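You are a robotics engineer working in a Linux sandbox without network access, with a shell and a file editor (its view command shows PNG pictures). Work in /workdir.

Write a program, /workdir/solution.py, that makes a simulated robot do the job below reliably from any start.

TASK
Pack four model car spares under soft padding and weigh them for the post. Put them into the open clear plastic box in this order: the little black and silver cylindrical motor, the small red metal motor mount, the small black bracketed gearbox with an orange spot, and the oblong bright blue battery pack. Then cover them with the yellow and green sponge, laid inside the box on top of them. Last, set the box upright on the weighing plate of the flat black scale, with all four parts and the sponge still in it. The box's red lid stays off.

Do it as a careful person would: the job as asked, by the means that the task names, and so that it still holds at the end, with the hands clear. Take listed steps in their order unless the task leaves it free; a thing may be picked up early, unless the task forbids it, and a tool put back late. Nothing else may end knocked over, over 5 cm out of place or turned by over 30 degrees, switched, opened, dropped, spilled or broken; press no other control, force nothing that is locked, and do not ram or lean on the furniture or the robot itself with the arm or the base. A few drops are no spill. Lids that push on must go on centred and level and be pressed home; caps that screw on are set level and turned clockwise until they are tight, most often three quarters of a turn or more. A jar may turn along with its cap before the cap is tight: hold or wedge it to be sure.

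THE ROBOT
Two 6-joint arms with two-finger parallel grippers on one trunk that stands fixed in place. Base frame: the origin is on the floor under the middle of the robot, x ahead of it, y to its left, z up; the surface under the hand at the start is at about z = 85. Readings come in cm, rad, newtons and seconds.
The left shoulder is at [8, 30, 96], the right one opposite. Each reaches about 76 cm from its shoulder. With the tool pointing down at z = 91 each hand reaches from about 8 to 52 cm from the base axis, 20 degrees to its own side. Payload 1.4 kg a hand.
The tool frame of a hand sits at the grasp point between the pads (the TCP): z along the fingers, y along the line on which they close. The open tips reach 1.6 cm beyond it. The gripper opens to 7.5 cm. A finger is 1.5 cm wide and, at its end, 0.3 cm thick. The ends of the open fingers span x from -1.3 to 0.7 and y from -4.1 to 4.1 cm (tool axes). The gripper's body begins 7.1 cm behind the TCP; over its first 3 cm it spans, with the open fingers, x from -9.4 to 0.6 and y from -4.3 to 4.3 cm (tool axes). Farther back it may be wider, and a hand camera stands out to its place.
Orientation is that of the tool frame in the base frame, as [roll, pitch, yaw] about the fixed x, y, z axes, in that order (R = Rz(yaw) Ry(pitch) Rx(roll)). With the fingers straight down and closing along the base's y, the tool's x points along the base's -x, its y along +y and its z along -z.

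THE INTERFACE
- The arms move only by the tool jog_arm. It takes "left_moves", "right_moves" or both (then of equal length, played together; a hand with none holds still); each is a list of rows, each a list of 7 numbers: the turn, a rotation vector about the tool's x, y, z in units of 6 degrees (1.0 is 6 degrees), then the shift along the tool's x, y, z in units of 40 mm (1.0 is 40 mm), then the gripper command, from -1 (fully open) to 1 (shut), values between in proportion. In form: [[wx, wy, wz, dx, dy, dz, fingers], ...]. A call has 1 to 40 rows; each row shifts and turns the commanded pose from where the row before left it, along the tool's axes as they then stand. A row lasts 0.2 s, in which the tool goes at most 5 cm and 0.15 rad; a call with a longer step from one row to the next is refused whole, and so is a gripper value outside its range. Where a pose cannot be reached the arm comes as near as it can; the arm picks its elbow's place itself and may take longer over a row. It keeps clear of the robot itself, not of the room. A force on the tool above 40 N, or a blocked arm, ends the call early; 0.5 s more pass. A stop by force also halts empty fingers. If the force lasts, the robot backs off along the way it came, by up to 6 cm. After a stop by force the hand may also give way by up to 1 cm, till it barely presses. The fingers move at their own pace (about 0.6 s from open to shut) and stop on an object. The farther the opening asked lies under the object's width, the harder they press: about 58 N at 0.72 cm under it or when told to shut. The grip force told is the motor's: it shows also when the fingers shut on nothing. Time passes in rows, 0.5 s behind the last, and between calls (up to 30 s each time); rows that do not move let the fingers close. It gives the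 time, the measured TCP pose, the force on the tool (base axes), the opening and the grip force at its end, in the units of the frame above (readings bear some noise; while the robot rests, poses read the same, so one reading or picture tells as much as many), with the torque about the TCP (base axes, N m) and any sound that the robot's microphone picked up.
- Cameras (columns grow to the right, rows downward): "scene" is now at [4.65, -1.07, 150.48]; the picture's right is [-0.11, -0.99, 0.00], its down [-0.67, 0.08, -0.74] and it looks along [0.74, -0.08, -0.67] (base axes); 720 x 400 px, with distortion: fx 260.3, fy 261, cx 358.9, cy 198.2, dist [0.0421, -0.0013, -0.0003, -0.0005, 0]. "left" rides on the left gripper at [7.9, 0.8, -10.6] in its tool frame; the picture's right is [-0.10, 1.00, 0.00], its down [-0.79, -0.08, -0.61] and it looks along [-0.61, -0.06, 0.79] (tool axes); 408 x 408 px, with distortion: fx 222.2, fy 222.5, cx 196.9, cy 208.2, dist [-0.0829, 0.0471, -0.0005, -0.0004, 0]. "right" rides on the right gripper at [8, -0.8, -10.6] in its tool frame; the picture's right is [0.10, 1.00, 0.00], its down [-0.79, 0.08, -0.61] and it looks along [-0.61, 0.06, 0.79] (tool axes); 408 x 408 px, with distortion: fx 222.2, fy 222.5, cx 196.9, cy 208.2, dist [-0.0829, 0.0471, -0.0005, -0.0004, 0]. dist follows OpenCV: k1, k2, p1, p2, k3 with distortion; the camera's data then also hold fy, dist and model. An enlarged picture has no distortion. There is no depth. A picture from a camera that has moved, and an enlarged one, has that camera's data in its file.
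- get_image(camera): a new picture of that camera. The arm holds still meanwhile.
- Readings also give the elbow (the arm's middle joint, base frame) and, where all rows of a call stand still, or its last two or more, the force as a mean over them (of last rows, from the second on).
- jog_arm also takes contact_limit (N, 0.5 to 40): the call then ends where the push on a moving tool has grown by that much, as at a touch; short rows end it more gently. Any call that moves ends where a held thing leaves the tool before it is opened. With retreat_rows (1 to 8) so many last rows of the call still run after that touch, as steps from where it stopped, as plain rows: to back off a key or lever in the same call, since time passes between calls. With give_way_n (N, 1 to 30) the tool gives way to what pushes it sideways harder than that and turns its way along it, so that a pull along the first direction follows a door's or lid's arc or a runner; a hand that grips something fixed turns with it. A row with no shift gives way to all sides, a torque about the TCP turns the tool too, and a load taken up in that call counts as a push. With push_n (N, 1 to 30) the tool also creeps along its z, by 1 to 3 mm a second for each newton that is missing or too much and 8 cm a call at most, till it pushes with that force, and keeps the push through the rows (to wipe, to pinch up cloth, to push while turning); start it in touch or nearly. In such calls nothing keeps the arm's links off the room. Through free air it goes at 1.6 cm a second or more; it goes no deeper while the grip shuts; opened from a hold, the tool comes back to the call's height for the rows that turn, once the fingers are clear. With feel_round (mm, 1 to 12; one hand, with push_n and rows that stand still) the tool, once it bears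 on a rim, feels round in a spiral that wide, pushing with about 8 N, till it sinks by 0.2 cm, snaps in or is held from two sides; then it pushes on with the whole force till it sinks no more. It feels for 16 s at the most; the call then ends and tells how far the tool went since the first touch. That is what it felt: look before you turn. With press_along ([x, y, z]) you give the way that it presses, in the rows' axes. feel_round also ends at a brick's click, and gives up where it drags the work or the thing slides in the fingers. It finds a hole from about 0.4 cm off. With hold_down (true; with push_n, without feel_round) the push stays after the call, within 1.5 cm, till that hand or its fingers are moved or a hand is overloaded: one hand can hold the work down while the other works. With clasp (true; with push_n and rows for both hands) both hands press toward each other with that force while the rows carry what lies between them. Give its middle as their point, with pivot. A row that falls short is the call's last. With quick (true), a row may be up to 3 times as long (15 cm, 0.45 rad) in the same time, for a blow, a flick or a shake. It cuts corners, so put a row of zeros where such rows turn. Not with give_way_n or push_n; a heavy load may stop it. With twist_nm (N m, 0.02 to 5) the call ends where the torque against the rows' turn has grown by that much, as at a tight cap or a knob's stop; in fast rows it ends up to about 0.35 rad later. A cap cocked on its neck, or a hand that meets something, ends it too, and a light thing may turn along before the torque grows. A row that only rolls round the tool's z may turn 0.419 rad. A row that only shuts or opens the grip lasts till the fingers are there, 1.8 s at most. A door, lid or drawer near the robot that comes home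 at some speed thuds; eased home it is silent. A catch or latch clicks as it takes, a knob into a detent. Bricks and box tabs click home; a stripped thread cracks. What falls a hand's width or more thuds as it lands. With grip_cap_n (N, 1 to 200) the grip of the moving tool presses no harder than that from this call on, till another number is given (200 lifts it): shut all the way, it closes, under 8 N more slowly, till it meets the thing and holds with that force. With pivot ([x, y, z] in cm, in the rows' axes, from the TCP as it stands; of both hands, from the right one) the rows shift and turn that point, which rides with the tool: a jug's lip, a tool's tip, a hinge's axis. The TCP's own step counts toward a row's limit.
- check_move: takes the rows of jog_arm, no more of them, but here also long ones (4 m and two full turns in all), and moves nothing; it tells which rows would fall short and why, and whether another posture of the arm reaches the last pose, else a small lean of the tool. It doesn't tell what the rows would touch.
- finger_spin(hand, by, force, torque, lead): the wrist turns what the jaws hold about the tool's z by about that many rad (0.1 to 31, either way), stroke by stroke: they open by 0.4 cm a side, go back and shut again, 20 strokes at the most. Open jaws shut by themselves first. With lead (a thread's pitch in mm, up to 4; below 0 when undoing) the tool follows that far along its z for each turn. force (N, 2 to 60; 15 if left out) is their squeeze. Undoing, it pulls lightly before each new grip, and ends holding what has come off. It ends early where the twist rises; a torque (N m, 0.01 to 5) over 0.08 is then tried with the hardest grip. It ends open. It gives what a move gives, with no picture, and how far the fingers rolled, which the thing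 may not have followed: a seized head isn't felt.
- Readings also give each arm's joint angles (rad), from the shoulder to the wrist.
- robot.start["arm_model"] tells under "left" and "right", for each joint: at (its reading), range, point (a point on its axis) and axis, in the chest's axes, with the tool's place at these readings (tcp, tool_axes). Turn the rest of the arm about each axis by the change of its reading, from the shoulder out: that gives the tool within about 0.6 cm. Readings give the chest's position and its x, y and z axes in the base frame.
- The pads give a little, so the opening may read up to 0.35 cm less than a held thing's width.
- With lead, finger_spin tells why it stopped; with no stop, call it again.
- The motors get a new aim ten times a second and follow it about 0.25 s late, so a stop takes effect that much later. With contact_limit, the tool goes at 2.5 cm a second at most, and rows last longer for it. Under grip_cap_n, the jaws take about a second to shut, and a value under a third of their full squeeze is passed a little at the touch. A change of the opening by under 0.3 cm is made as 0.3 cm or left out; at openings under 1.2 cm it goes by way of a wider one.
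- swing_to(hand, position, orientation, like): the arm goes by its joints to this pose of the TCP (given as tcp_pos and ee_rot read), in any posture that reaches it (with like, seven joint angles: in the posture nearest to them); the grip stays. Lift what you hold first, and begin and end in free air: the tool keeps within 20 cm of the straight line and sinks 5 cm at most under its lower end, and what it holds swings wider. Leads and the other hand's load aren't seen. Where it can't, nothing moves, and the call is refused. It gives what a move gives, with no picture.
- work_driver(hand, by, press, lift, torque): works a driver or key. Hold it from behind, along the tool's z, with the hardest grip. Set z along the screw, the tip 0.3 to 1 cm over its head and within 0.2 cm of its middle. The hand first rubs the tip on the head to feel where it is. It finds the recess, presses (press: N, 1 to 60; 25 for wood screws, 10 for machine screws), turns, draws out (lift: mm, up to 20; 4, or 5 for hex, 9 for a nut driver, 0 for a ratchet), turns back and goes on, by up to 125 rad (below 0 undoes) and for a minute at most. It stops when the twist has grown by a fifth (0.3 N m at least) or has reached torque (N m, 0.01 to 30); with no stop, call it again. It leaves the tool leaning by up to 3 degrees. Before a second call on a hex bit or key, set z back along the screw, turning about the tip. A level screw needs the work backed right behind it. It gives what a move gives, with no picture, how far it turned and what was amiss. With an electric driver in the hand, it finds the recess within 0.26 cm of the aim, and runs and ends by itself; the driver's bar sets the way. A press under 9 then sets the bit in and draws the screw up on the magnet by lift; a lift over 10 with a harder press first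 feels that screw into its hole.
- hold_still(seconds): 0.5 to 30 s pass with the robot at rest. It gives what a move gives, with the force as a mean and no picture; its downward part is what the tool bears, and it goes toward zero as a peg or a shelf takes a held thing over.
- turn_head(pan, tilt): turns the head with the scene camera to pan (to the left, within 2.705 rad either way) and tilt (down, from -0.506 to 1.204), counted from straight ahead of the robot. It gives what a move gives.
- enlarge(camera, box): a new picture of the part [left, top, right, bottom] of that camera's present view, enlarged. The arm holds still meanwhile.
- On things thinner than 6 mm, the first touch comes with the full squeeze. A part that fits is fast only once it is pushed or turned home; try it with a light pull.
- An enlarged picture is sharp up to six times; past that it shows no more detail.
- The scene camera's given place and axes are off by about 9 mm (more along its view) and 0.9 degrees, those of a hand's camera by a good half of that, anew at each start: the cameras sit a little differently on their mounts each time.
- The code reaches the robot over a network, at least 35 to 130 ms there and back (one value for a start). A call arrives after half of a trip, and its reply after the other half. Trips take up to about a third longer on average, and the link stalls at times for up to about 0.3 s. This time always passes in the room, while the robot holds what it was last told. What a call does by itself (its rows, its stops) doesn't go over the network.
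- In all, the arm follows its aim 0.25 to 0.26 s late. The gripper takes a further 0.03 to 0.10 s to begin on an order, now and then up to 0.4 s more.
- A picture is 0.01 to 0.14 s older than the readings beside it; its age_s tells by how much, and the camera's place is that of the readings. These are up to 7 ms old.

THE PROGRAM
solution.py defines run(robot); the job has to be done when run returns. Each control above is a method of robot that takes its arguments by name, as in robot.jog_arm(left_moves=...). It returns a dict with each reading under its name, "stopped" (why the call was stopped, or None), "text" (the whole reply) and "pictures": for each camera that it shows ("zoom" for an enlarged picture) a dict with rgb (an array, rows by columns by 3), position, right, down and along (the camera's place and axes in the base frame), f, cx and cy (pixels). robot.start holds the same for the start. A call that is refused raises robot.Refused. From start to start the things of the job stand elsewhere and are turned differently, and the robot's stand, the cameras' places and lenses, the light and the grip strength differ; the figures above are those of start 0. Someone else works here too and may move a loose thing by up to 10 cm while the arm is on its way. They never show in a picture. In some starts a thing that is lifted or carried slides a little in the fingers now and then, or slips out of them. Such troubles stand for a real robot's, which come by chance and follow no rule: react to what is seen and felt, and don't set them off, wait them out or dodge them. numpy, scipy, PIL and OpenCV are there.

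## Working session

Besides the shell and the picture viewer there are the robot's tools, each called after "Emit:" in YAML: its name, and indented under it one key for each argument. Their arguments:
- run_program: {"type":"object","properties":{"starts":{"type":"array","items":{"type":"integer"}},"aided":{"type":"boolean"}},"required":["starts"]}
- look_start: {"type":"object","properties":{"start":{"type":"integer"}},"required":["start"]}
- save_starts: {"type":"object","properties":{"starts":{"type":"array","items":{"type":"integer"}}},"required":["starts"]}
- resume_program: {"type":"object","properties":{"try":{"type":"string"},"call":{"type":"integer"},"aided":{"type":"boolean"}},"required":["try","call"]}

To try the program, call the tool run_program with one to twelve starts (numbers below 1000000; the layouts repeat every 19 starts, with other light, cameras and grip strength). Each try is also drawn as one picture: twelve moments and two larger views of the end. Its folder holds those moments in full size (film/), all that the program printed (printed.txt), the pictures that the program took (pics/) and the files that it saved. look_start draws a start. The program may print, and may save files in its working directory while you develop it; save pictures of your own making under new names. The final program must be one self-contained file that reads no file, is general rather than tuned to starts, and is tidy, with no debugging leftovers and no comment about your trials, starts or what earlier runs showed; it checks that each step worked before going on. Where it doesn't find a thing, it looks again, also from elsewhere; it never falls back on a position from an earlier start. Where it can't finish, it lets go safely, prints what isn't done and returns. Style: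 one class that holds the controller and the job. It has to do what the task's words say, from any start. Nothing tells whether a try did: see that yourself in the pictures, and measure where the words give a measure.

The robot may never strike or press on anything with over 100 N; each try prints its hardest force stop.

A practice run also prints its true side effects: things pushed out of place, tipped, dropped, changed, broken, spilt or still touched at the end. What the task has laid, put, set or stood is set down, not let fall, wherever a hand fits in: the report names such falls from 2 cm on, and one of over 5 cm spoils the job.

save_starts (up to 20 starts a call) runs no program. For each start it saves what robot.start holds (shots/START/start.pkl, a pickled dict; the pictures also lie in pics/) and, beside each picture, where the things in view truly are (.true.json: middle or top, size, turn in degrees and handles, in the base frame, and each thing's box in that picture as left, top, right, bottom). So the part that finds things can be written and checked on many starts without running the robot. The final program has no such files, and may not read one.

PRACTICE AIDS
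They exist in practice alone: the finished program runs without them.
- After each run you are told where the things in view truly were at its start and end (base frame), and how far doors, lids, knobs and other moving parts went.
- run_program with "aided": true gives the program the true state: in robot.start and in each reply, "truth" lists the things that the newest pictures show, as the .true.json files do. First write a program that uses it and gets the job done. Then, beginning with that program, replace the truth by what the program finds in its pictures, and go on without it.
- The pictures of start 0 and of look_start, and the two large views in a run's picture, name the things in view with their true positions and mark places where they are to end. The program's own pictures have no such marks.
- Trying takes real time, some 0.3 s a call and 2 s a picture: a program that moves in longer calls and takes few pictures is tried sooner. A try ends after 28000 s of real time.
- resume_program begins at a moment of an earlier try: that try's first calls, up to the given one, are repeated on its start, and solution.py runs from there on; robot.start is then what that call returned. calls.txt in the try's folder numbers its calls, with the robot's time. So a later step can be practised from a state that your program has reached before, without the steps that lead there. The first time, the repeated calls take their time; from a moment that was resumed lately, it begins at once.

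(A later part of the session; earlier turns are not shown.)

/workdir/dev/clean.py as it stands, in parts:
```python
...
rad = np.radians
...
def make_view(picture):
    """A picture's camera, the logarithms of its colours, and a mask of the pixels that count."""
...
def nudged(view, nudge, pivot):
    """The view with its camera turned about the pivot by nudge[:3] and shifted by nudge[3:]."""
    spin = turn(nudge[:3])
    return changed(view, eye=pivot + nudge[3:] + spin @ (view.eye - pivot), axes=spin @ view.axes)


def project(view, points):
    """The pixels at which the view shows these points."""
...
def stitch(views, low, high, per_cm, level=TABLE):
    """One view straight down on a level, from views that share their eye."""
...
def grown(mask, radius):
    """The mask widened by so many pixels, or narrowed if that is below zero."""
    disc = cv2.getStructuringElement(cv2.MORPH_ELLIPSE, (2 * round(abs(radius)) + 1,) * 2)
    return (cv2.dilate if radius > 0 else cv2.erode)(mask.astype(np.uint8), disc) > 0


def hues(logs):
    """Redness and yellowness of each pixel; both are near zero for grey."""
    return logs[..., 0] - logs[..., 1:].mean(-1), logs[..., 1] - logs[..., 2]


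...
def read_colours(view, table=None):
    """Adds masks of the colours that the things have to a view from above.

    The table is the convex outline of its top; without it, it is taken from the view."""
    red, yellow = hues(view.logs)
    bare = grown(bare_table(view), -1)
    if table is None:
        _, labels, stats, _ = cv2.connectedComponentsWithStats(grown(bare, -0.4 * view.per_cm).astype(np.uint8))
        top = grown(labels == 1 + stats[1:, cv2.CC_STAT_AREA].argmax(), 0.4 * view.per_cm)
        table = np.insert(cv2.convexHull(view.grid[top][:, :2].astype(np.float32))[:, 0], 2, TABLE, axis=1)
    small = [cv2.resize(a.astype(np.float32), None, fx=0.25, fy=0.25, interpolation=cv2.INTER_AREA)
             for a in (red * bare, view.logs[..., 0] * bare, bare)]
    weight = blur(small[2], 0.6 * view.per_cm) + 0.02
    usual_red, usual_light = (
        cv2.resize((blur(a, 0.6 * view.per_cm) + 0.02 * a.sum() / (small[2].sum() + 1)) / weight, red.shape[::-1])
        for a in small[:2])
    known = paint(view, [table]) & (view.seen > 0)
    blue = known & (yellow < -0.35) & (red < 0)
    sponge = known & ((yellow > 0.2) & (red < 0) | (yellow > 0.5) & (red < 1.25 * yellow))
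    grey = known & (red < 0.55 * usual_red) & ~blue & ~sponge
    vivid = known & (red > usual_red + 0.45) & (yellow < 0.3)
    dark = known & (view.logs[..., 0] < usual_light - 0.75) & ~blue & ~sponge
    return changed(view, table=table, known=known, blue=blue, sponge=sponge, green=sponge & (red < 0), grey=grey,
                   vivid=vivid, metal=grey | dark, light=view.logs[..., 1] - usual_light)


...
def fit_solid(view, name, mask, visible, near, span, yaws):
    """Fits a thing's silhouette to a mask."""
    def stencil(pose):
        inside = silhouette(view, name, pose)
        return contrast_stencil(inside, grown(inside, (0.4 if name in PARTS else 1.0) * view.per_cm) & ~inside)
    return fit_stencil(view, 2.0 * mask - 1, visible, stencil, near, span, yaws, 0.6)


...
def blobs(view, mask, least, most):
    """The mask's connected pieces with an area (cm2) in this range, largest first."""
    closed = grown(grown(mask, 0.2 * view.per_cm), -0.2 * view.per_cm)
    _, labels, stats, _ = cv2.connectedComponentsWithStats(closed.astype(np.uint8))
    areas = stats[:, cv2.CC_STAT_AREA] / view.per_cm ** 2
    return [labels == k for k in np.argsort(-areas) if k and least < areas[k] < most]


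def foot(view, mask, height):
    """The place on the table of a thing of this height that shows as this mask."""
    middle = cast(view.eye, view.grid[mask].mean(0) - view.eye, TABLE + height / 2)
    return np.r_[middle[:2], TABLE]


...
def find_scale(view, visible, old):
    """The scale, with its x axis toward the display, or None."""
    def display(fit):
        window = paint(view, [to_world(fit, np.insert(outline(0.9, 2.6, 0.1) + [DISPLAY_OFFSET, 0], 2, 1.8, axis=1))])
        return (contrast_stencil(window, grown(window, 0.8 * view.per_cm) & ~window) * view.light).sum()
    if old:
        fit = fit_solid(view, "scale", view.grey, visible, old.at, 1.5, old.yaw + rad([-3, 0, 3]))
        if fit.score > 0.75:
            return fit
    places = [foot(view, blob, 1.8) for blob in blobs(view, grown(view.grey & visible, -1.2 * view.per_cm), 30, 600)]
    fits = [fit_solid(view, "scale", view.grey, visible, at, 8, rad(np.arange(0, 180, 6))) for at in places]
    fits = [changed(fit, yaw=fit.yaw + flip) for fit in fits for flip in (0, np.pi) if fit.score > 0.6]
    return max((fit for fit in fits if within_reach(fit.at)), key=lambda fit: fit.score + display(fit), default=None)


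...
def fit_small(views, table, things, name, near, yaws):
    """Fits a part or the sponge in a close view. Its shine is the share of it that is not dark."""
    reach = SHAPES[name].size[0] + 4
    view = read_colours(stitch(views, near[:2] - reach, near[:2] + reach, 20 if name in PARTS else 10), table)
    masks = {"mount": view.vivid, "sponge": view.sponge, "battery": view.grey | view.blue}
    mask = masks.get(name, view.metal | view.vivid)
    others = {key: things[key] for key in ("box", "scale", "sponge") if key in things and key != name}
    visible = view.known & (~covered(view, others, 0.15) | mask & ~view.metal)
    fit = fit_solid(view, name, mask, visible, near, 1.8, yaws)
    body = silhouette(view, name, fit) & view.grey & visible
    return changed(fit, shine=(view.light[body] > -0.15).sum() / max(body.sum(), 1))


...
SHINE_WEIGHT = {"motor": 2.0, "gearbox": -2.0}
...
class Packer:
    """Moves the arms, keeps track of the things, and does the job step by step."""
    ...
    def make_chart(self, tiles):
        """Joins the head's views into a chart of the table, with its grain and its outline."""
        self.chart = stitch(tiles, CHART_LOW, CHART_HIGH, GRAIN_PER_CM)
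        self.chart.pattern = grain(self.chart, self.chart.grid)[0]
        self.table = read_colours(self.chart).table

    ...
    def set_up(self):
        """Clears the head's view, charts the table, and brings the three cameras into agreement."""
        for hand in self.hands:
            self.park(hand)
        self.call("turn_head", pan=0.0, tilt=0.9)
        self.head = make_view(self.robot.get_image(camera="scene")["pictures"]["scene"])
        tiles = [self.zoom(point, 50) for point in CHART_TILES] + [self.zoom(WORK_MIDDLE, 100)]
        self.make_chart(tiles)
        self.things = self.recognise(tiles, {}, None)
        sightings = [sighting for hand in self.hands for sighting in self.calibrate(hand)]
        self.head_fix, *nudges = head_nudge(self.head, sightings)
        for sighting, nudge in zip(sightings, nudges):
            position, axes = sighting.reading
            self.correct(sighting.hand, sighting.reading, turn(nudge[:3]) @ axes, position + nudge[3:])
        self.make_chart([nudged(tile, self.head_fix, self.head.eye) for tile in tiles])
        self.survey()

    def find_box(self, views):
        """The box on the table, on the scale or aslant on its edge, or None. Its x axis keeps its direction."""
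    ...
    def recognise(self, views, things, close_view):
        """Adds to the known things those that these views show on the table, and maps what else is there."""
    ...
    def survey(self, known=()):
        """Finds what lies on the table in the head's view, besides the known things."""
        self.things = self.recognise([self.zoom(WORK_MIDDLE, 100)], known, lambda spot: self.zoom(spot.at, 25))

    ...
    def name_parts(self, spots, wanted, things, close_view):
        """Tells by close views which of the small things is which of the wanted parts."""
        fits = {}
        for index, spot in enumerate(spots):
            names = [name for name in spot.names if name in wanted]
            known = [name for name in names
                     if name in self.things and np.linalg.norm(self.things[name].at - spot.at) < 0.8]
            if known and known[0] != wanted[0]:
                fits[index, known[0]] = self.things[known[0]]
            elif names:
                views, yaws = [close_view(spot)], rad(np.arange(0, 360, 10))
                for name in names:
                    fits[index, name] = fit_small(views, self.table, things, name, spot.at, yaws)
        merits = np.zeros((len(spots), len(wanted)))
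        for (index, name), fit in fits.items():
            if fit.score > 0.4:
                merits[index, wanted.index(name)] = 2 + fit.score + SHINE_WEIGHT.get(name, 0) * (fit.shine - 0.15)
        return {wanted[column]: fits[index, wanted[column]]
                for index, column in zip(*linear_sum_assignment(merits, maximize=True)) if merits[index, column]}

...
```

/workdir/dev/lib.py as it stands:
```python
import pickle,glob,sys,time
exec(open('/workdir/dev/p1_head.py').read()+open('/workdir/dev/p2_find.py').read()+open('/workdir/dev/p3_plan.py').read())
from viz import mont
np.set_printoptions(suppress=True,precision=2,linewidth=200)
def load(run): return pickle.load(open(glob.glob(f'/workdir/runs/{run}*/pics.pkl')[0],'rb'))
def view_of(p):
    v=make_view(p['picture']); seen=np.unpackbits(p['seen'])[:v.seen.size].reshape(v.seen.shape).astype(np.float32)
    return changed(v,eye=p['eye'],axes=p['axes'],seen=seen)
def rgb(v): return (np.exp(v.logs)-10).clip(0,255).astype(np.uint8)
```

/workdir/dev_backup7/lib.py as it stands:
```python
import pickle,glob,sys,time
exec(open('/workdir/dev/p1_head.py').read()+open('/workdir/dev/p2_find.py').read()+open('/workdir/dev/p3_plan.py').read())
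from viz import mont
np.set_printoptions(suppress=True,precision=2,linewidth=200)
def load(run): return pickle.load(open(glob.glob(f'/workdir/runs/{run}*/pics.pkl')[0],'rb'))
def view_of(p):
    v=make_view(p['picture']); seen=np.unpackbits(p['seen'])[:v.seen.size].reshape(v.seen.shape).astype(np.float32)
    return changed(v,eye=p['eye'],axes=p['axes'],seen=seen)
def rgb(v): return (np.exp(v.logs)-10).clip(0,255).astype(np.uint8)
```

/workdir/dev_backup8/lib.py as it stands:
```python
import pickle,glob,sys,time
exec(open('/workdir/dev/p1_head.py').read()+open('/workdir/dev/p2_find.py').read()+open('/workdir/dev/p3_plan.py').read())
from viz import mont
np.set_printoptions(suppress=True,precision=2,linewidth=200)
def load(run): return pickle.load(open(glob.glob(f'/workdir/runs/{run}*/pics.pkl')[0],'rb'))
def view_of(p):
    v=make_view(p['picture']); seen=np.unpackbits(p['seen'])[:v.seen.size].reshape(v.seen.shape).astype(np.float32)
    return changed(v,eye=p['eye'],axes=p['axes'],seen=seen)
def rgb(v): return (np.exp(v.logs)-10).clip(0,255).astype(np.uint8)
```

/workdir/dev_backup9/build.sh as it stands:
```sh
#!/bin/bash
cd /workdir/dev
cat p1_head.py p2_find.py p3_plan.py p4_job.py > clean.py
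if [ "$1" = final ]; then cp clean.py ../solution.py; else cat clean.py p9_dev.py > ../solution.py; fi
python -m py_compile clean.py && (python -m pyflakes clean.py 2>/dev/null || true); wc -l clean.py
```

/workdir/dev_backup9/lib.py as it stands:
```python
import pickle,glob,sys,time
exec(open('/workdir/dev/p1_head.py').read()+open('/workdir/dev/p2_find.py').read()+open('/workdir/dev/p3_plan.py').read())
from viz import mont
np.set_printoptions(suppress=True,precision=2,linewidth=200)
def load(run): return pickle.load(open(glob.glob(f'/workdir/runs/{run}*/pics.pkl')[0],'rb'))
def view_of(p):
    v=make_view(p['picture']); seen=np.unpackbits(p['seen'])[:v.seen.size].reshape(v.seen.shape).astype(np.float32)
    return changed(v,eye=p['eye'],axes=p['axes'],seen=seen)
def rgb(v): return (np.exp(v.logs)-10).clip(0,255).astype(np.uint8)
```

Emit:
run_program:
  starts: [3007]
  aided: true

```text
start 3007: the program ran to its end; ended at 70 s after 32 calls; force stops 0; side effects: none; picture: runs/041_start3007/film.png
truly, at the start (base frame, cm): brushless motor middle [40.2, 18.0, 85.8], turned 135.0 degrees; food box middle [45.0, -5.0, 88.0], turned -90.0 degrees; motor mount middle [49.1, 12.8, 85.5], turned -2.0 degrees; small bracketed gearbox middle [64.9, 19.0, 85.6], turned -3.0 degrees; small battery pack middle [46.2, 8.0, 85.5], turned -156.0 degrees; sponge middle [52.8, -29.3, 86.6]; scale pan top [59.2, -5.0, 86.8], turned 90.0 degrees; scale middle [61.0, -5.0, 85.9], turned 90.0 degrees; scale tare button middle [69.6, 0.5, 86.9], slid to -0.0 (shut 0.0, open 0.2); front right wheel middle [73.1, -58.0, 96.6], turned to -0.0 degrees (shut 0.0, open 360.0)
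truly, at the end (base frame, cm): brushless motor middle [40.2, 18.0, 85.8], turned 135.0 degrees; food box middle [45.0, -5.0, 88.0], turned -90.0 degrees; motor mount middle [49.1, 12.8, 85.5], turned -2.0 degrees; small bracketed gearbox middle [64.9, 19.0, 85.6], turned -3.0 degrees; small battery pack middle [46.2, 8.0, 85.5], turned -156.0 degrees; sponge middle [52.8, -29.3, 86.6]; scale pan top [59.2, -5.0, 86.8], turned 90.0 degrees
truly, parts that move: scale tare button slides from 0 (shut) to 2 (open) mm: -0 at the start, -0 to -0 on the way, -0 at the end; front right wheel turns from 0 (shut) to 360 (open) degrees: -0 at the start, -0 to -0 on the way, -0 at the end; front left wheel turns from 0 (shut) to 360 (open) degrees: -0 at the start, -0 to -0 on the way, -0 at the end; battery strap turns from 0 (shut) to 180 (open) degrees: 180 at the start, 180 to 180 on the way, 180 at the end; steering tie rod turns from 0 (shut) to 30 (open) degrees: -0 at the start, -0 to -0 on the way, -0 at the end; steering servo arm turns from 0 (shut) to 30 (open) degrees: 0 at the start, 0 to 0 on the way, 0 at the end; left steering knuckle turns from 0 (shut) to 28 (open) degrees: 0 at the start, 0 to 0 on the way, 0 at the end
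Not done: motor, mount, gearbox, battery, sponge, box (the motor is out of reach).
```

```bash
cd /workdir; grep -v "  move" runs/041_start3007/dev.log | cut -c1-330 | tail -50
```

```text
  36.3     find_scale -> (79.20,-41.01,85.0 y-92 s0.84) 0.0s
  36.3     find_sponge -> (53.03,-29.69,85.0 y56 s0.95) 0.1s
  36.3     pic 7 zoom25
  36.3     fit_small battery -> (46.63,7.77,85.0 y25 s0.96 sh0.27) 0.1s
  36.3     pic 8 zoom25
  36.3     fit_small mount -> (49.43,12.64,85.0 y-2 s0.82 sh0.00) 0.0s
  36.3     pic 9 zoom25
  36.3     fit_small motor -> (72.50,-53.78,85.0 y-5 s0.66 sh0.76) 0.1s
  36.3     fit_small gearbox -> (72.65,-53.73,85.0 y-113 s0.65 sh0.77) 0.1s
  36.3     pic 10 zoom25
  36.3     fit_small motor -> (40.66,17.87,85.0 y135 s0.83 sh0.24) 0.1s
  36.3     fit_small gearbox -> (40.86,17.92,85.0 y60 s0.63 sh0.21) 0.1s
  36.3     pic 11 zoom25
  36.3     fit_small motor -> (64.53,18.67,85.0 y-40 s0.68 sh0.01) 0.1s
  36.3     fit_small gearbox -> (65.43,18.72,85.0 y-10 s0.77 sh0.02) 0.1s
  36.3   survey box:(45.25,-5.38,85.0 y-90 s0.78) scale:(79.20,-41.01,85.0 y-92 s0.84) sponge:(53.03,-29.69,85.0 y56 s0.95) battery:(46.63,7.77,85.0 y25 s0.96 sh0.27) mount:(49.43,12.64,85.0 y-2 s0.82 sh0.00) motor:(72.50,-53.78,85.0 y-5 s0.66 sh0.76) gearbox:(65.43,18.72,85.0 y-10 s0.77 sh0.02) 
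        truth mot(40.20,18.00,85.80 y135) mou(49.10,12.80,85.50 y-2) gea(64.90,19.00,85.60 y-3) bat(46.20,8.00,85.50 y-156) spo(52.80,-29.30,86.60 y0) box(45.00,-5.00,88.00 y-90) sca(61.00,-5.00,85.90 y90)
  36.3 head [-0.84  0.18  0.05] [ 1.65 -0.91 -2.43] [(array([-0.22,  0.23, -0.09]), array([0.  , 0.51, 0.29]), array([ 2.13, -1.72, -2.52])), (array([-0.26,  0.05,  0.78]), array([-0.28, -0.26, -0.57]), array([ 2.99,  2.  , -6.32]))]
  36.3 TRANSFER motor
  36.3 IS_PLACED motor None
  36.3 is_placed -> False
  36.3     plan_transfer motor -> None
  36.3     plan_drag motor -> None 0.9s
  36.3     plan_drag motor -> None 0.8s
  36.3     plan_drag motor -> None 0.9s
  36.3     plan_drag motor -> None 1.0s
  36.3     plan_drag motor -> None 0.9s
  36.3     plan_drag motor -> None 0.9s
  36.3     plan_drag motor -> None 0.9s
  36.3     plan_drag motor -> None 0.9s
  36.3     plan_fetch -> None 45.9s
  36.3 Traceback (most recent call last):
  File "solution.py", line 1600, in run
    self.transfer(steps[0])
    ~~~~~~~~~~~~~^^^^^^^^^^
  File "solution.py", line 1655, in g
    r = f(self, *a, **k)
  File "solution.py", line 1581, in transfer
    laid = self.advance(name)
  File "solution.py", line 1568, in advance
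    raise RuntimeError(f"the {name} is out of reach")
RuntimeError: the motor is out of reach

  36.3 LET_GO
  36.3 PARK left
  68.9 park -> None
  68.9 PARK right
  69.8 park -> None
  69.8 let_go -> None
  69.8 END cpu 54
```

```bash
cd /workdir/dev; grep -v "  move" ../runs/041_start3007/dev.log | cut -c1-250 | head -40; cat viz.py; cat > t45.py <<'EOF'
from lib import *
P=load('041_start3007')
for i,p in enumerate(P): print(i,p['tag'],p['time'])
p=[q for q in P if q['tag']=='zoom100'][-1]
v=view_of(p)
view=read_colours(stitch([v],np.array([28.,-58]),np.array([92.,50]),8),p['table'])
a=rgb(view).copy()
m=np.zeros_like(a); m[view.known]=(60,0,0); m[view.grey]=(160,160,160); m[view.blue]=(0,0,255); m[view.sponge]=(0,255,0); m[view.vivid]=(255,0,0)
def o(x): return np.ascontiguousarray(np.flip(np.transpose(x,(1,0,2)),(0,1)))
im=np.vstack([o(a),o(m)])
r=rgb(v); r=cv2.resize(r,(im.shape[1],int(r.shape[0]*im.shape[1]/r.shape[1])))
cv2.imwrite('/tmp/a.png',np.vstack([r,im])[...,::-1])
EOF
python t45.py
```

```text
   0.0 PARK left
   4.1 park -> None
   4.1 PARK right
   8.5 park -> None
   9.7     pic 0 zoom50
   9.7     pic 1 zoom50
   9.7     pic 2 zoom50
   9.7     pic 3 zoom50
   9.7     pic 4 zoom50
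   9.7     pic 5 zoom100
   9.7     fit_box 1.50 -> (54.07,-3.50,85.0 y-90 s0.28) 0.1s
   9.7     fit_box 32 -> (45.50,-4.25,85.0 y-90 s0.39) 0.6s
   9.7     find_scale -> (79.95,-40.39,85.0 y267 s0.83) 0.5s
   9.7     find_sponge -> (53.28,-28.97,85.0 y51 s0.78) 0.1s
  18.0     camera_shift -> [-0.25  0.21  0.01] 0.2s
  18.0     register -> <n185 rot [-0.99  3.18  1.42] shift [0.2  3.27 1.02]> 0.5s
  21.1     camera_shift -> [ 0.03  0.03 -0.1 ] 0.2s
  21.1     register -> <n169 rot [-0.52  2.95  2.2 ] shift [-0.12  3.27  1.57]> 0.4s
  21.1 PARK left
  26.0 park -> None
  28.8     camera_shift -> [-0.26  0.08  0.73] 0.2s
  28.8     register -> <n199 rot [2.63 1.44 6.72] shift [-0.74 -0.03  0.56]> 0.7s
  31.5     camera_shift -> [ 0.   -0.03  0.05] 0.2s
  31.5     register -> <n214 rot [-0.85  2.85  5.81] shift [-0.35  0.15 -0.27]> 0.5s
  31.5 PARK right
  36.3 park -> None
  36.3     pic 6 zoom100
  36.3     fit_box 1.50 -> (53.79,-3.29,85.0 y-91 s0.13) 0.0s
  36.3     fit_box 32 -> (45.25,-5.38,85.0 y-91 s0.78) 0.4s
  36.3     fit_box 1.00 -> (45.25,-5.38,85.0 y-90 s0.78) 0.0s
  36.3     find_scale -> (79.20,-41.01,85.0 y-92 s0.84) 0.0s
  36.3     find_sponge -> (53.03,-29.69,85.0 y56 s0.95) 0.1s
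  36.3     pic 7 zoom25
  36.3     fit_small battery -> (46.63,7.77,85.0 y25 s0.96 sh0.27) 0.1s
  36.3     pic 8 zoom25
  36.3     fit_small mount -> (49.43,12.64,85.0 y-2 s0.82 sh0.00) 0.0s
  36.3     pic 9 zoom25
  36.3     fit_small motor -> (72.50,-53.78,85.0 y-5 s0.66 sh0.76) 0.1s
  36.3     fit_small gearbox -> (72.65,-53.73,85.0 y-113 s0.65 sh0.77) 0.1s
  36.3     pic 10 zoom25
import cv2,numpy as np,pickle
def mont(ims,cols,fn,scale=1.0,labels=None):
    ims=[cv2.resize(i,None,fx=scale,fy=scale,interpolation=cv2.INTER_AREA if scale<1 else cv2.INTER_CUBIC) for i in ims]
    ims=[np.dstack([i]*3) if i.ndim==2 else i for i in ims]
    H=max(i.shape[0] for i in ims); W=max(i.shape[1] for i in ims)
    rows=(len(ims)+cols-1)//cols; out=np.zeros((rows*H,cols*W,3),np.uint8)
    for k,i in enumerate(ims):
        y,x=k//cols*H,k%cols*W
        out[y:y+i.shape[0],x:x+i.shape[1]]=i[:,:,::-1]
        cv2.putText(out,str(k if labels is None else labels[k]),(x+3,y+14),0,0.5,(0,255,255),1)
    cv2.imwrite(fn,out)
def proj(c,P):
    d=np.atleast_2d(P)-c['position']; z=d@c['along']; x=d@c['right']/z; y=d@c['down']/z
    if 'dist' in c:
        k1,k2,p1,p2,k3=c['dist']; r2=x*x+y*y; g=1+k1*r2+k2*r2*r2+k3*r2**3
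        x,y=x*g+2*p1*x*y+p2*(r2+2*x*x),y*g+p1*(r2+2*y*y)+2*p2*x*y
    return np.c_[c['f']*x+c['cx'],c.get('fy',c['f'])*y+c['cy']]
def ortho(c,x0,x1,y0,y1,z,res=10,img=None):
    xs=x1-(np.arange(int((x1-x0)*res))+.5)/res; ys=y1-(np.arange(int((y1-y0)*res))+.5)/res
    X,Y=np.meshgrid(xs,ys,indexing='ij'); P=np.c_[X.ravel(),Y.ravel(),np.full(X.size,z)]
    uv=proj(c,P).astype(np.float32); d=(P-c['position']); zz=d@c['along']
    uv[(zz<1)|(np.hypot(d@c['right'],d@c['down'])>1.8*zz)]=-99
    uv=uv.reshape(*X.shape,2)
    return cv2.remap(c['rgb'] if img is None else img,uv[...,0],uv[...,1],cv2.INTER_LINEAR)
0 zoom50 9.7
1 zoom50 9.7
2 zoom50 9.7
3 zoom50 9.7
4 zoom50 9.7
5 zoom100 9.7
6 zoom100 36.3
7 zoom25 36.3
8 zoom25 36.3
9 zoom25 36.3
10 zoom25 36.3
11 zoom25 36.3
```

View /tmp/a.png

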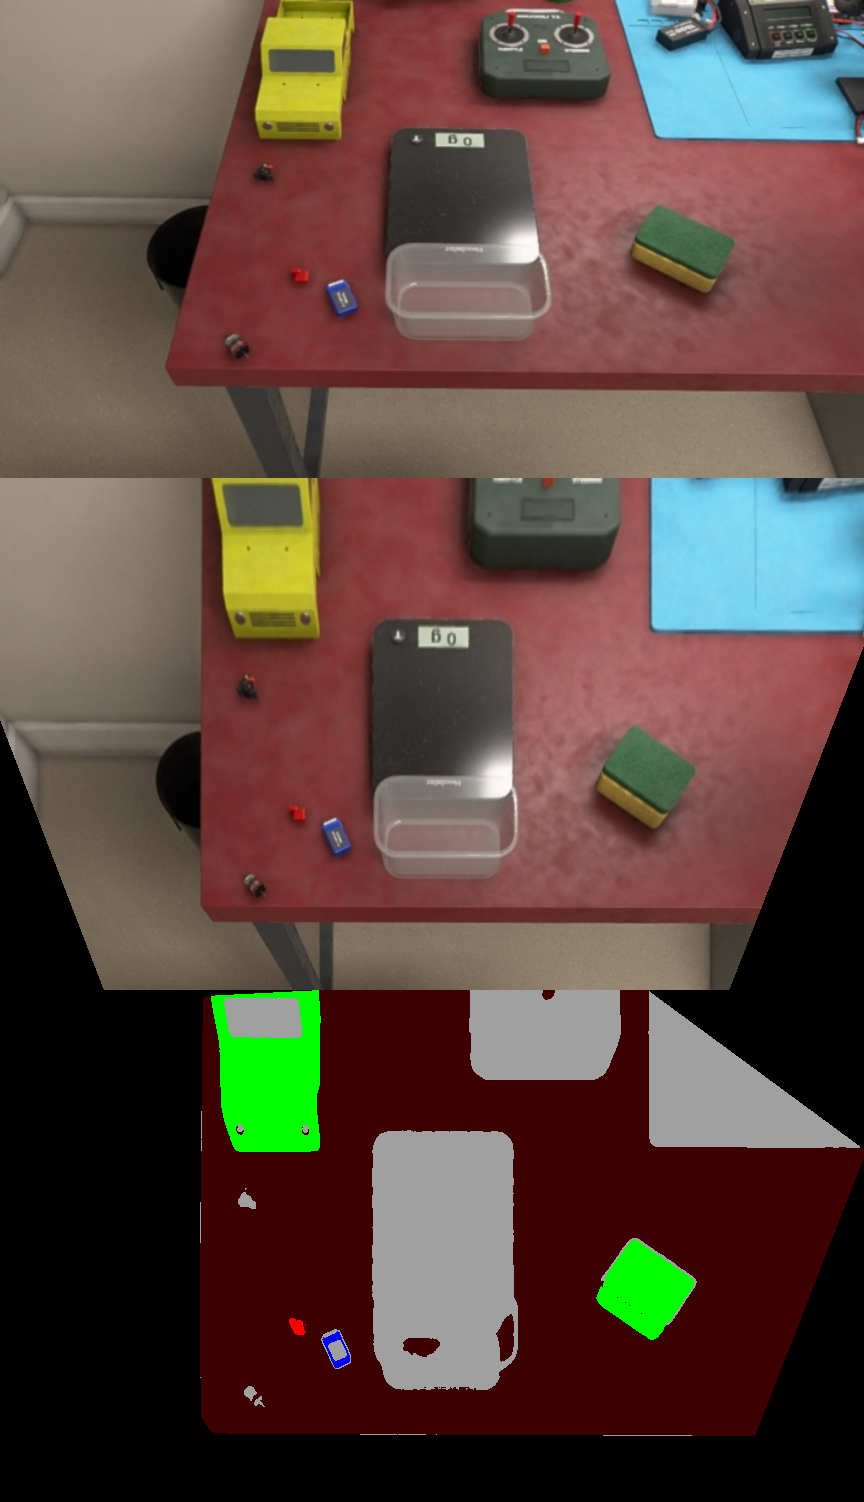

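```bash
cd /workdir/dev; cat ../runs/040_start3007/pics/013_zoom.json | head -c 900; echo; ls ../runs | wc -l; ls ../runs/*/pics.pkl | wc -l; cat > t46.py <<'EOF'
from lib import *
import json,os
def pic(fn):
    j=json.load(open(fn)); j['rgb']=cv2.imread(fn[:-5]+'.png')[...,::-1].copy(); return j
runs=sorted(glob.glob('/workdir/runs/03[3478]_*')+glob.glob('/workdir/runs/040_*'))
for r in runs:
    z=sorted(glob.glob(r+'/pics/*_zoom.json'))[:6]
    tiles=[make_view(pic(f)) for f in z]
    view=read_colours(stitch(tiles,np.array([28.,-58]),np.array([92.,50]),8))
    red,yellow=hues(view.logs)
    mat=grown((red<-0.25)&(yellow<0.05)&(view.seen>0)&(view.logs[...,2]>4.9),-12)
    g=grown(view.grey&~grown(mat,20),-10)
    print(os.path.basename(r),'mat',mat.sum()//64, np.percentile(red[mat],[5,50,95]) if mat.any() else '', np.percentile(yellow[mat],[5,50,95]) if mat.any() else '','| grey red',np.percentile(red[g],[1,50]), 'mat in grey',(mat&view.grey).sum()//64,'blue',(mat&view.blue).sum()//64)
EOF
python t46.py
```

```text
{"position": [3.74, -0.01, 148.99], "right": [-0.0013, -1.0, 0.0], "down": [-0.7839, 0.001, -0.6209], "along": [0.6209, -0.0008, -0.7839], "f": 571.7, "cx": 347.9, "cy": 203.4, "age_s": 0.02}
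199
128
033_start1007 mat 392 [-0.69 -0.65 -0.61] [-0.15 -0.14 -0.13] | grey red [-0.04  0.07] mat in grey 218 blue 0
033_start1008 mat 224 [-0.72 -0.66 -0.62] [-0.18 -0.16 -0.16] | grey red [-0.02  0.05] mat in grey 113 blue 0
033_start1009 mat 391 [-0.76 -0.71 -0.67] [-0.21 -0.19 -0.18] | grey red [-0.1  0. ] mat in grey 156 blue 0
033_start1010 mat 344 [-0.59 -0.51 -0.48] [-0.14 -0.11 -0.09] | grey red [-0.05  0.05] mat in grey 131 blue 0
033_start1011 mat 392 [-0.73 -0.65 -0.61] [-0.2  -0.16 -0.15] | grey red [-0.09  0.02] mat in grey 194 blue 0
033_start1012 mat 387 [-0.75 -0.71 -0.67] [-0.2  -0.19 -0.19] | grey red [-0.09  0.01] mat in grey 210 blue 0
033_start1013 mat 389 [-0.67 -0.6  -0.56] [-0.15 -0.12 -0.11] | grey red [-0.02  0.08] mat in grey 165 blue 0
033_start1014 mat 297 [-0.6  -0.55 -0.51] [-0.12 -0.1  -0.09] | grey red [0.01 0.1 ] mat in grey 114 blue 0
033_start1015 mat 331 [-0.68 -0.64 -0.6 ] [-0.15 -0.14 -0.13] | grey red [-0.03  0.07] mat in grey 172 blue 0
033_start1016 mat 298 [-0.66 -0.62 -0.59] [-0.15 -0.14 -0.13] | grey red [-0.03  0.06] mat in grey 112 blue 0
033_start1017 mat 0   | grey red [0.01 0.06] mat in grey 0 blue 0
033_start1018 mat 369 [-0.66 -0.6  -0.57] [-0.15 -0.13 -0.12] | grey red [-0.02  0.08] mat in grey 148 blue 0
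034_start1019 mat 385 [-0.7  -0.64 -0.6 ] [-0.17 -0.14 -0.13] | grey red [-0.06  0.04] mat in grey 155 blue 0
034_start1020 mat 387 [-0.67 -0.61 -0.57] [-0.18 -0.15 -0.14] | grey red [-0.03  0.07] mat in grey 208 blue 0
034_start1021 mat 0   | grey red [-0.03  0.03] mat in grey 0 blue 0
034_start1022 mat 376 [-0.67 -0.6  -0.56] [-0.17 -0.14 -0.13] | grey red [-0.03  0.07] mat in grey 161 blue 0
034_start1023 mat 324 [-0.69 -0.65 -0.61] [-0.16 -0.15 -0.14] | grey red [-0.06  0.04] mat in grey 135 blue 0
034_start1024 mat 313 [-0.61 -0.57 -0.54] [-0.12 -0.11 -0.09] | grey red [-0.   0.1] mat in grey 113 blue 0
034_start1025 mat 364 [-0.66 -0.6  -0.56] [-0.14 -0.11 -0.1 ] | grey red [-0.02  0.08] mat in grey 143 blue 0
034_start1036 mat 0   | grey red [-0.03  0.02] mat in grey 0 blue 0
034_start1040 mat 0   | grey red [0.01 0.06] mat in grey 0 blue 0
034_start1046 mat 198 [-0.62 -0.49 -0.45] [-0.13 -0.08 -0.07] | grey red [0.07 0.14] mat in grey 98 blue 0
034_start1052 mat 323 [-0.59 -0.55 -0.51] [-0.12 -0.11 -0.1 ] | grey red [0.01 0.1 ] mat in grey 140 blue 0
034_start1059 mat 0   | grey red [-0.01  0.04] mat in grey 0 blue 0
037_start2014 mat 409 [-0.7  -0.65 -0.61] [-0.16 -0.14 -0.13] | grey red [-0.05  0.05] mat in grey 219 blue 0
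037_start2015 mat 167 [-0.73 -0.59 -0.55] [-0.2  -0.14 -0.13] | grey red [-0.02  0.04] mat in grey 72 blue 0
037_start2016 mat 407 [-0.73 -0.68 -0.64] [-0.21 -0.19 -0.18] | grey red [-0.08  0.02] mat in grey 194 blue 0
037_start2017 mat 396 [-0.73 -0.68 -0.64] [-0.19 -0.17 -0.15] | grey red [-0.07  0.03] mat in grey 215 blue 0
037_start2018 mat 394 [-0.59 -0.54 -0.5 ] [-0.12 -0.1  -0.09] | grey red [0.05 0.15] mat in grey 194 blue 0
037_start2019 mat 351 [-0.68 -0.64 -0.6 ] [-0.14 -0.13 -0.12] | grey red [-0.03  0.07] mat in grey 149 blue 0
037_start2020 mat 359 [-0.68 -0.59 -0.56] [-0.16 -0.12 -0.11] | grey red [-0.07  0.03] mat in grey 135 blue 0
037_start2021 mat 321 [-0.57 -0.52 -0.49] [-0.08 -0.04 -0.02] | grey red [-0.01  0.08] mat in grey 132 blue 0
037_start2022 mat 341 [-0.7  -0.66 -0.62] [-0.18 -0.16 -0.15] | grey red [-0.09  0.  ] mat in grey 150 blue 0
037_start2023 mat 326 [-0.73 -0.69 -0.65] [-0.17 -0.15 -0.15] | grey red [-0.08  0.02] mat in grey 154 blue 0
038_start2024 mat 0   | grey red [-0.06 -0.  ] mat in grey 0 blue 0
038_start2025 mat 318 [-0.69 -0.65 -0.61] [-0.15 -0.14 -0.14] | grey red [-0.04  0.06] mat in grey 157 blue 0
038_start2026 mat 388 [-0.7  -0.66 -0.62] [-0.16 -0.15 -0.15] | grey red [-0.04  0.06] mat in grey 172 blue 0
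038_start2027 mat 362 [-0.68 -0.64 -0.6 ] [-0.16 -0.15 -0.15] | grey red [-0.03  0.07] mat in grey 196 blue 0
038_start2028 mat 0   | grey red [-0.02  0.04] mat in grey 0 blue 0
038_start2029 mat 372 [-0.67 -0.61 -0.57] [-0.17 -0.14 -0.13] | grey red [-0.02  0.07] mat in grey 211 blue 0
038_start2030 mat 337 [-0.66 -0.6  -0.57] [-0.17 -0.15 -0.14] | grey red [-0.03  0.07] mat in grey 160 blue 0
038_start2031 mat 388 [-0.64 -0.54 -0.5 ] [-0.15 -0.09 -0.07] | grey red [-0.    0.09] mat in grey 164 blue 0
038_start2032 mat 349 [-0.59 -0.47 -0.44] [-0.11 -0.07 -0.05] | grey red [0.   0.11] mat in grey 139 blue 0
038_start2043 mat 0   | grey red [0.01 0.12] mat in grey 0 blue 0
038_start2047 mat 0   | grey red [-0.    0.05] mat in grey 0 blue 0
038_start2066 mat 0   | grey red [0.   0.05] mat in grey 0 blue 0
040_start3002 mat 405 [-0.7  -0.65 -0.61] [-0.16 -0.14 -0.13] | grey red [-0.05  0.06] mat in grey 242 blue 0
040_start3003 mat 151 [-0.67 -0.56 -0.52] [-0.17 -0.12 -0.11] | grey red [0.02 0.07] mat in grey 57 blue 0
040_start3004 mat 383 [-0.74 -0.68 -0.64] [-0.19 -0.17 -0.16] | grey red [-0.09  0.01] mat in grey 175 blue 0
040_start3005 mat 386 [-0.69 -0.64 -0.6 ] [-0.18 -0.15 -0.14] | grey red [-0.03  0.06] mat in grey 168 blue 0
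040_start3006 mat 392 [-0.67 -0.56 -0.52] [-0.14 -0.    0.  ] | grey red [-0.05  0.05] mat in grey 195 blue 0
040_start3007 mat 408 [-0.67 -0.59 -0.55] [-0.16 -0.12 -0.11] | grey red [-0.03  0.07] mat in grey 174 blue 0
040_start3008 mat 378 [-0.67 -0.58 -0.54] [-0.14 -0.09 -0.07] | grey red [-0.05  0.05] mat in grey 145 blue 0
040_start3009 mat 342 [-0.71 -0.65 -0.61] [-0.18 -0.12 -0.1 ] | grey red [-0.08  0.02] mat in grey 150 blue 0
040_start3010 mat 328 [-0.71 -0.68 -0.64] [-0.19 -0.18 -0.17] | grey red [-0.06  0.03] mat in grey 153 blue 0
040_start3011 mat 345 [-0.73 -0.69 -0.65] [-0.18 -0.16 -0.15] | grey red [-0.1  0. ] mat in grey 171 blue 0
040_start3012 mat 0   | grey red [-0.01  0.05] mat in grey 0 blue 0
040_start3016 mat 0   | grey red [-0.01  0.04] mat in grey 0 blue 0
```

```bash
cd /workdir/dev; cp clean.py /tmp/clean_C.py; python - <<'EOF'
def sub(p,a,b):
    s=open(p).read(); assert s.count(a)==1,(p,a,s.count(a)); open(p,'w').write(s.replace(a,b))
sub('p2_find.py','''    grey = known & (red < 0.55 * usual_red) & ~blue & ~sponge
''','''    faded = known & (red < 0.55 * usual_red) & ~sponge
    grey = faded & ~blue & (red > -0.27)
''')
sub('p2_find.py','''green=sponge & (red < 0), grey=grey,
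                   vivid=vivid, metal=grey | dark, light''','''green=sponge & (red < 0), faded=faded,
                   grey=grey, vivid=vivid, metal=grey | dark, light''')
sub('p2_find.py','"battery": view.grey | view.blue}','"battery": view.faded}')
sub('p4_job.py','''        self.make_chart([nudged(tile, self.head_fix, self.head.eye) for tile in tiles])
        self.survey()
''','''        self.make_chart([nudged(tile, self.head_fix, self.head.eye) for tile in tiles])
        self.things = {}
        self.survey()
''')
sub('p4_job.py','''                merits[index, wanted.index(name)] = 2 + fit.score + SHINE_WEIGHT.get(name, 0) * (fit.shine - 0.15)
''','''                shine = min(fit.shine, 0.3) - 0.15
                merits[index, wanted.index(name)] = 2 + fit.score + SHINE_WEIGHT.get(name, 0) * shine
''')
EOF
./build.sh; cat > t47.py <<'EOF'
import glob,json,os,sys,cv2,numpy as np,importlib.util
from multiprocessing import Pool
def mod(fn):
    s=importlib.util.spec_from_file_location('m',fn); m=importlib.util.module_from_spec(s); s.loader.exec_module(m); return m
def pic(fn):
    j=json.load(open(fn)); j['rgb']=cv2.imread(fn[:-5]+'.png')[...,::-1].copy(); return j
def one(r):
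    out=[]
    for fn in ('/tmp/clean_C.py','/workdir/dev/clean.py'):
        m=mod(fn)
        z=[m.make_view(pic(f)) for f in sorted(glob.glob(r+'/pics/*_zoom.json'))[:14]]
        class R: start={}
        p=m.Packer(R()); p.make_chart(z[:6])
        close=z[7:]
        def cv(spot):
            ok=[v for v in close if v.focal[0]>1500] or [z[6]]
            v=min(ok,key=lambda v:np.linalg.norm(m.project(v,spot.at)-np.array(v.seen.shape[::-1])/2))
            return v if np.linalg.norm(m.project(v,spot.at)-np.array(v.seen.shape[::-1])/2)<150 else z[6]
        spots=[]; sp=m.spot_parts
        def spy(*a):
            s=sp(*a); spots[:]=s; return s
        m.spot_parts=spy
        t=p.recognise([z[6]],{},cv); t.pop('clutter'); out.append((t,len(spots)))
    (a,na),(b,nb)=out
    diff=[k for k in set(a)|set(b) if k not in a or k not in b or np.linalg.norm(a[k].at-b[k].at)>0.15]
    return '%s spots %d/%d n %d/%d '%(os.path.basename(r),na,nb,len(a),len(b))+' '.join('%s%.2f'%(k[:3],b[k].score)+('/%.2f'%b[k].shine if k in('motor','gearbox') else '') for k in sorted(b))+(' DIFF '+str([(k,a[k].at.round(1) if k in a else None,b[k].at.round(1) if k in b else None) for k in diff]) if diff else '')
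if __name__=='__main__':
    runs=sorted(glob.glob('/workdir/runs/03[3478]_*')+glob.glob('/workdir/runs/040_*'))
    with Pool(4) as pool:
        for l in pool.imap(one,runs): print(l)
EOF
nproc; timeout 560 python t47.py
```

```text
1611 clean.py
2
033_start1007 spots 4/5 n 7/7 bat0.96 box0.79 gea0.72/0.02 mot0.82/0.39 mou0.83 sca0.98 spo0.97
033_start1008 spots 4/5 n 7/7 bat0.93 box0.63 gea0.75/0.02 mot0.80/0.28 mou0.76 sca0.97 spo0.93
033_start1009 spots 4/5 n 7/7 bat0.94 box0.69 gea0.81/0.02 mot0.81/0.32 mou0.84 sca0.87 spo0.87
033_start1010 spots 4/4 n 7/7 bat0.94 box0.79 gea0.79/0.02 mot0.87/0.23 mou0.81 sca0.98 spo0.95
033_start1011 spots 4/5 n 7/7 bat0.89 box0.67 gea0.81/0.01 mot0.73/0.29 mou0.82 sca0.98 spo0.90
033_start1012 spots 4/4 n 7/7 bat0.95 box0.63 gea0.76/0.02 mot0.82/0.24 mou0.82 sca0.97 spo0.95
033_start1013 spots 4/4 n 7/7 bat0.93 box0.75 gea0.76/0.01 mot0.74/0.35 mou0.81 sca0.98 spo0.94
033_start1014 spots 4/4 n 7/7 bat0.95 box0.84 gea0.80/0.02 mot0.80/0.24 mou0.82 sca0.89 spo0.93
033_start1015 spots 4/4 n 7/7 bat0.95 box0.76 gea0.67/0.02 mot0.84/0.34 mou0.85 sca0.94 spo0.88
033_start1016 spots 4/4 n 7/7 bat0.94 box0.74 gea0.74/0.01 mot0.79/0.40 mou0.84 sca0.99 spo0.94
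033_start1017 spots 4/4 n 7/7 bat0.92 box0.70 gea0.77/0.18 mot0.78/0.53 mou0.81 sca0.96 spo0.94
033_start1018 spots 4/4 n 7/7 bat0.94 box0.75 gea0.77/0.03 mot0.78/0.19 mou0.77 sca0.98 spo0.96
034_start1019 spots 4/4 n 7/7 bat0.94 box0.71 gea0.76/0.02 mot0.81/0.34 mou0.80 sca0.98 spo0.98
034_start1020 spots 4/6 n 7/7 bat0.93 box0.63 gea0.79/0.01 mot0.76/0.24 mou0.78 sca0.97 spo0.94
034_start1021 spots 4/4 n 7/7 bat0.95 box0.74 gea0.77/0.04 mot0.80/0.44 mou0.82 sca0.97 spo0.93
034_start1022 spots 4/4 n 7/7 bat0.94 box0.78 gea0.80/0.00 mot0.76/0.24 mou0.84 sca0.99 spo0.92
034_start1023 spots 4/4 n 7/7 bat0.94 box0.78 gea0.80/0.01 mot0.79/0.34 mou0.84 sca0.92 spo0.94
034_start1024 spots 4/4 n 7/7 bat0.94 box0.71 gea0.81/0.02 mot0.80/0.34 mou0.83 sca0.92 spo0.88
034_start1025 spots 4/4 n 7/7 bat0.96 box0.76 gea0.78/0.01 mot0.82/0.29 mou0.84 sca0.96 spo0.93
034_start1036 spots 4/4 n 7/7 bat0.92 box0.60 gea0.78/0.35 mot0.79/0.55 mou0.78 sca0.91 spo0.94
034_start1040 spots 4/4 n 7/7 bat0.94 box0.81 gea0.76/0.05 mot0.78/0.41 mou0.84 sca0.95 spo0.93
034_start1046 spots 4/5 n 7/7 bat0.93 box0.80 gea0.73/0.01 mot0.81/0.28 mou0.77 sca0.97 spo0.96
034_start1052 spots 4/4 n 7/7 bat0.95 box0.85 gea0.79/0.03 mot0.79/0.23 mou0.80 sca0.98 spo0.95
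034_start1059 spots 4/4 n 7/7 bat0.90 box0.80 gea0.74/0.05 mot0.77/0.43 mou0.86 sca0.85 spo0.94
037_start2014 spots 4/5 n 7/7 bat0.96 box0.79 gea0.74/0.02 mot0.84/0.38 mou0.82 sca0.96 spo0.94
037_start2015 spots 4/4 n 7/7 bat0.93 box0.82 gea0.76/0.02 mot0.83/0.29 mou0.78 sca0.96 spo0.93
037_start2016 spots 4/4 n 7/7 bat0.96 box0.80 gea0.79/0.02 mot0.78/0.30 mou0.80 sca0.97 spo0.92
037_start2017 spots 4/4 n 7/7 bat0.93 box0.70 gea0.79/0.02 mot0.85/0.22 mou0.81 sca0.98 spo0.97
037_start2018 spots 4/5 n 7/7 bat0.90 box0.79 gea0.80/0.01 mot0.73/0.25 mou0.83 sca0.98 spo0.95
037_start2019 spots 4/4 n 7/7 bat0.95 box0.67 gea0.75/0.02 mot0.81/0.22 mou0.80 sca0.97 spo0.96
037_start2020 spots 4/4 n 7/7 bat0.92 box0.71 gea0.77/0.02 mot0.76/0.38 mou0.83 sca0.92 spo0.91
037_start2021 spots 4/4 n 7/7 bat0.96 box0.85 gea0.80/0.03 mot0.81/0.27 mou0.81 sca0.91 spo0.92
037_start2022 spots 4/4 n 7/7 bat0.92 box0.65 gea0.70/0.02 mot0.87/0.33 mou0.86 sca0.83 spo0.87
037_start2023 spots 4/4 n 6/6 bat0.90 gea0.72/0.02 mot0.77/0.38 mou0.79 sca0.74 spo0.92
038_start2024 spots 4/4 n 7/7 bat0.93 box0.74 gea0.77/0.17 mot0.80/0.51 mou0.82 sca0.93 spo0.94
038_start2025 spots 4/4 n 6/6 bat0.89 gea0.75/0.03 mot0.76/0.20 mou0.75 sca0.75 spo0.94
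038_start2026 spots 4/4 n 7/7 bat0.94 box0.78 gea0.78/0.02 mot0.80/0.33 mou0.83 sca0.97 spo0.95
038_start2027 spots 4/4 n 7/7 bat0.93 box0.80 gea0.79/0.02 mot0.74/0.24 mou0.78 sca0.98 spo0.96
038_start2028 spots 4/4 n 7/7 bat0.94 box0.70 gea0.77/0.05 mot0.77/0.42 mou0.79 sca0.95 spo0.92
038_start2029 spots 4/5 n 7/7 bat0.94 box0.53 gea0.80/0.00 mot0.73/0.22 mou0.80 sca0.96 spo0.93
038_start2030 spots 4/4 n 7/7 bat0.93 box0.59 gea0.78/0.01 mot0.79/0.31 mou0.81 sca0.97 spo0.93
038_start2031 spots 4/4 n 7/7 bat0.95 box0.72 gea0.82/0.02 mot0.77/0.32 mou0.83 sca0.92 spo0.90
038_start2032 spots 4/4 n 7/7 bat0.95 box0.76 gea0.77/0.00 mot0.78/0.27 mou0.83 sca0.95 spo0.93
038_start2043 spots 4/4 n 7/7 bat0.92 box0.77 gea0.74/0.11 mot0.75/0.53 mou0.84 sca0.88 spo0.93
038_start2047 spots 4/4 n 7/7 bat0.88 box0.64 gea0.74/0.05 mot0.79/0.42 mou0.87 sca0.72 spo0.91
038_start2066 spots 4/4 n 7/7 bat0.95 box0.68 gea0.77/0.05 mot0.78/0.42 mou0.84 sca0.94 spo0.92
040_start3002 spots 4/5 n 7/7 bat0.95 box0.70 gea0.72/0.02 mot0.82/0.38 mou0.80 sca0.96 spo0.97
040_start3003 spots 4/5 n 7/7 bat0.92 box0.78 gea0.74/0.02 mot0.83/0.29 mou0.78 sca0.90 spo0.93
040_start3004 spots 4/4 n 7/7 bat0.96 box0.73 gea0.79/0.02 mot0.79/0.31 mou0.78 sca0.98 spo0.93
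040_start3005 spots 4/4 n 7/7 bat0.94 box0.76 gea0.78/0.01 mot0.82/0.24 mou0.81 sca0.98 spo0.97
040_start3006 spots 4/5 n 7/7 bat0.91 box0.77 gea0.81/0.01 mot0.72/0.29 mou0.81 sca0.98 spo0.96
040_start3007 spots 5/4 n 6/5 bat0.83 gea0.81/0.02 mot0.86/0.23 mou0.88 spo0.82 DIFF [('scale', array([ 80. , -40.3,  85. ]), None), ('motor', array([ 73.1, -53. ,  85. ]), array([40.8, 20.6, 85. ]))]
040_start3008 spots 4/4 n 7/7 bat0.94 box0.79 gea0.77/0.02 mot0.73/0.38 mou0.80 sca0.96 spo0.92
040_start3009 spots 4/4 n 7/7 bat0.92 box0.54 gea0.78/0.03 mot0.78/0.26 mou0.79 sca0.96 spo0.92
040_start3010 spots 4/4 n 7/7 bat0.96 box0.78 gea0.67/0.02 mot0.81/0.33 mou0.84 sca0.93 spo0.86
040_start3011 spots 4/4 n 7/7 bat0.93 box0.49 gea0.73/0.02 mot0.76/0.41 mou0.80 sca0.98 spo0.91
040_start3012 spots 4/4 n 7/7 bat0.92 box0.64 gea0.79/0.09 mot0.76/0.52 mou0.80 sca0.95 spo0.94
040_start3016 spots 4/4 n 7/7 bat0.94 box0.78 gea0.75/0.05 mot0.78/0.41 mou0.83 sca0.95 spo0.93
```

```bash
cd /workdir/dev; python - <<'EOF'
def sub(p,a,b,n=1):
    s=open(p).read(); assert s.count(a)==n,(p,a,s.count(a)); open(p,'w').write(s.replace(a,b))
sub('p2_find.py','''    faded = known & (red < 0.55 * usual_red) & ~sponge
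    grey = faded & ~blue & (red > -0.27)
''','''    grey = known & (red < 0.55 * usual_red) & ~blue & ~sponge
''')
sub('p2_find.py','''green=sponge & (red < 0), faded=faded,
                   grey=grey, vivid=vivid, metal=grey | dark, light''','''green=sponge & (red < 0), grey=grey,
                   neutral=grey & (red > -0.27), vivid=vivid, metal=grey | dark, light''')
sub('p2_find.py','"battery": view.faded}','"battery": view.grey | view.blue}')
sub('p2_find.py','''        fit = fit_solid(view, "scale", view.grey, visible, old.at''','''        fit = fit_solid(view, "scale", view.neutral, visible, old.at''')
sub('p2_find.py','''    places = [foot(view, blob, 1.8) for blob in blobs(view, grown(view.grey & visible, -1.2 * view.per_cm), 30, 600)]
    fits = [fit_solid(view, "scale", view.grey, visible, at, 8, rad(np.arange(0, 180, 6))) for at in places]
''','''    places = [foot(view, blob, 1.8) for blob in blobs(view, grown(view.neutral & visible, -1.2 * view.per_cm), 30, 600)]
    fits = [fit_solid(view, "scale", view.neutral, visible, at, 8, rad(np.arange(0, 180, 6))) for at in places]
''')
sub('p4_job.py','''                shine = min(fit.shine, 0.3) - 0.15
                merits[index, wanted.index(name)] = 2 + fit.score + SHINE_WEIGHT.get(name, 0) * shine
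''','''                merits[index, wanted.index(name)] = 2 + fit.score + SHINE_WEIGHT.get(name, 0) * (fit.shine - 0.15)
''')
EOF
./build.sh; awk 'length>120' clean.py; diff /tmp/clean_C.py clean.py; timeout 560 python t47.py | grep -v "spots 4/4 n 7/7.*spo0...$"
```

```text
1609 clean.py
345c345
<                    vivid=vivid, metal=grey | dark, light=view.logs[..., 1] - usual_light)
---
>                    neutral=grey & (red > -0.27), vivid=vivid, metal=grey | dark, light=view.logs[..., 1] - usual_light)
456c456
<         fit = fit_solid(view, "scale", view.grey, visible, old.at, 1.5, old.yaw + rad([-3, 0, 3]))
---
>         fit = fit_solid(view, "scale", view.neutral, visible, old.at, 1.5, old.yaw + rad([-3, 0, 3]))
459,460c459,460
<     places = [foot(view, blob, 1.8) for blob in blobs(view, grown(view.grey & visible, -1.2 * view.per_cm), 30, 600)]
<     fits = [fit_solid(view, "scale", view.grey, visible, at, 8, rad(np.arange(0, 180, 6))) for at in places]
---
>     places = [foot(view, blob, 1.8) for blob in blobs(view, grown(view.neutral & visible, -1.2 * view.per_cm), 30, 600)]
>     fits = [fit_solid(view, "scale", view.neutral, visible, at, 8, rad(np.arange(0, 180, 6))) for at in places]
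1232a1233
>         self.things = {}
037_start2023 spots 4/4 n 6/6 bat0.90 gea0.72/0.02 mot0.77/0.38 mou0.79 sca0.74 spo0.92
038_start2025 spots 4/4 n 6/6 bat0.89 gea0.75/0.03 mot0.76/0.20 mou0.75 sca0.75 spo0.94
040_start3007 spots 5/4 n 6/5 bat0.83 gea0.81/0.02 mot0.86/0.23 mou0.88 spo0.82 DIFF [('motor', array([ 73.1, -53. ,  85. ]), array([40.8, 20.6, 85. ])), ('scale', array([ 80. , -40.3,  85. ]), None)]
```

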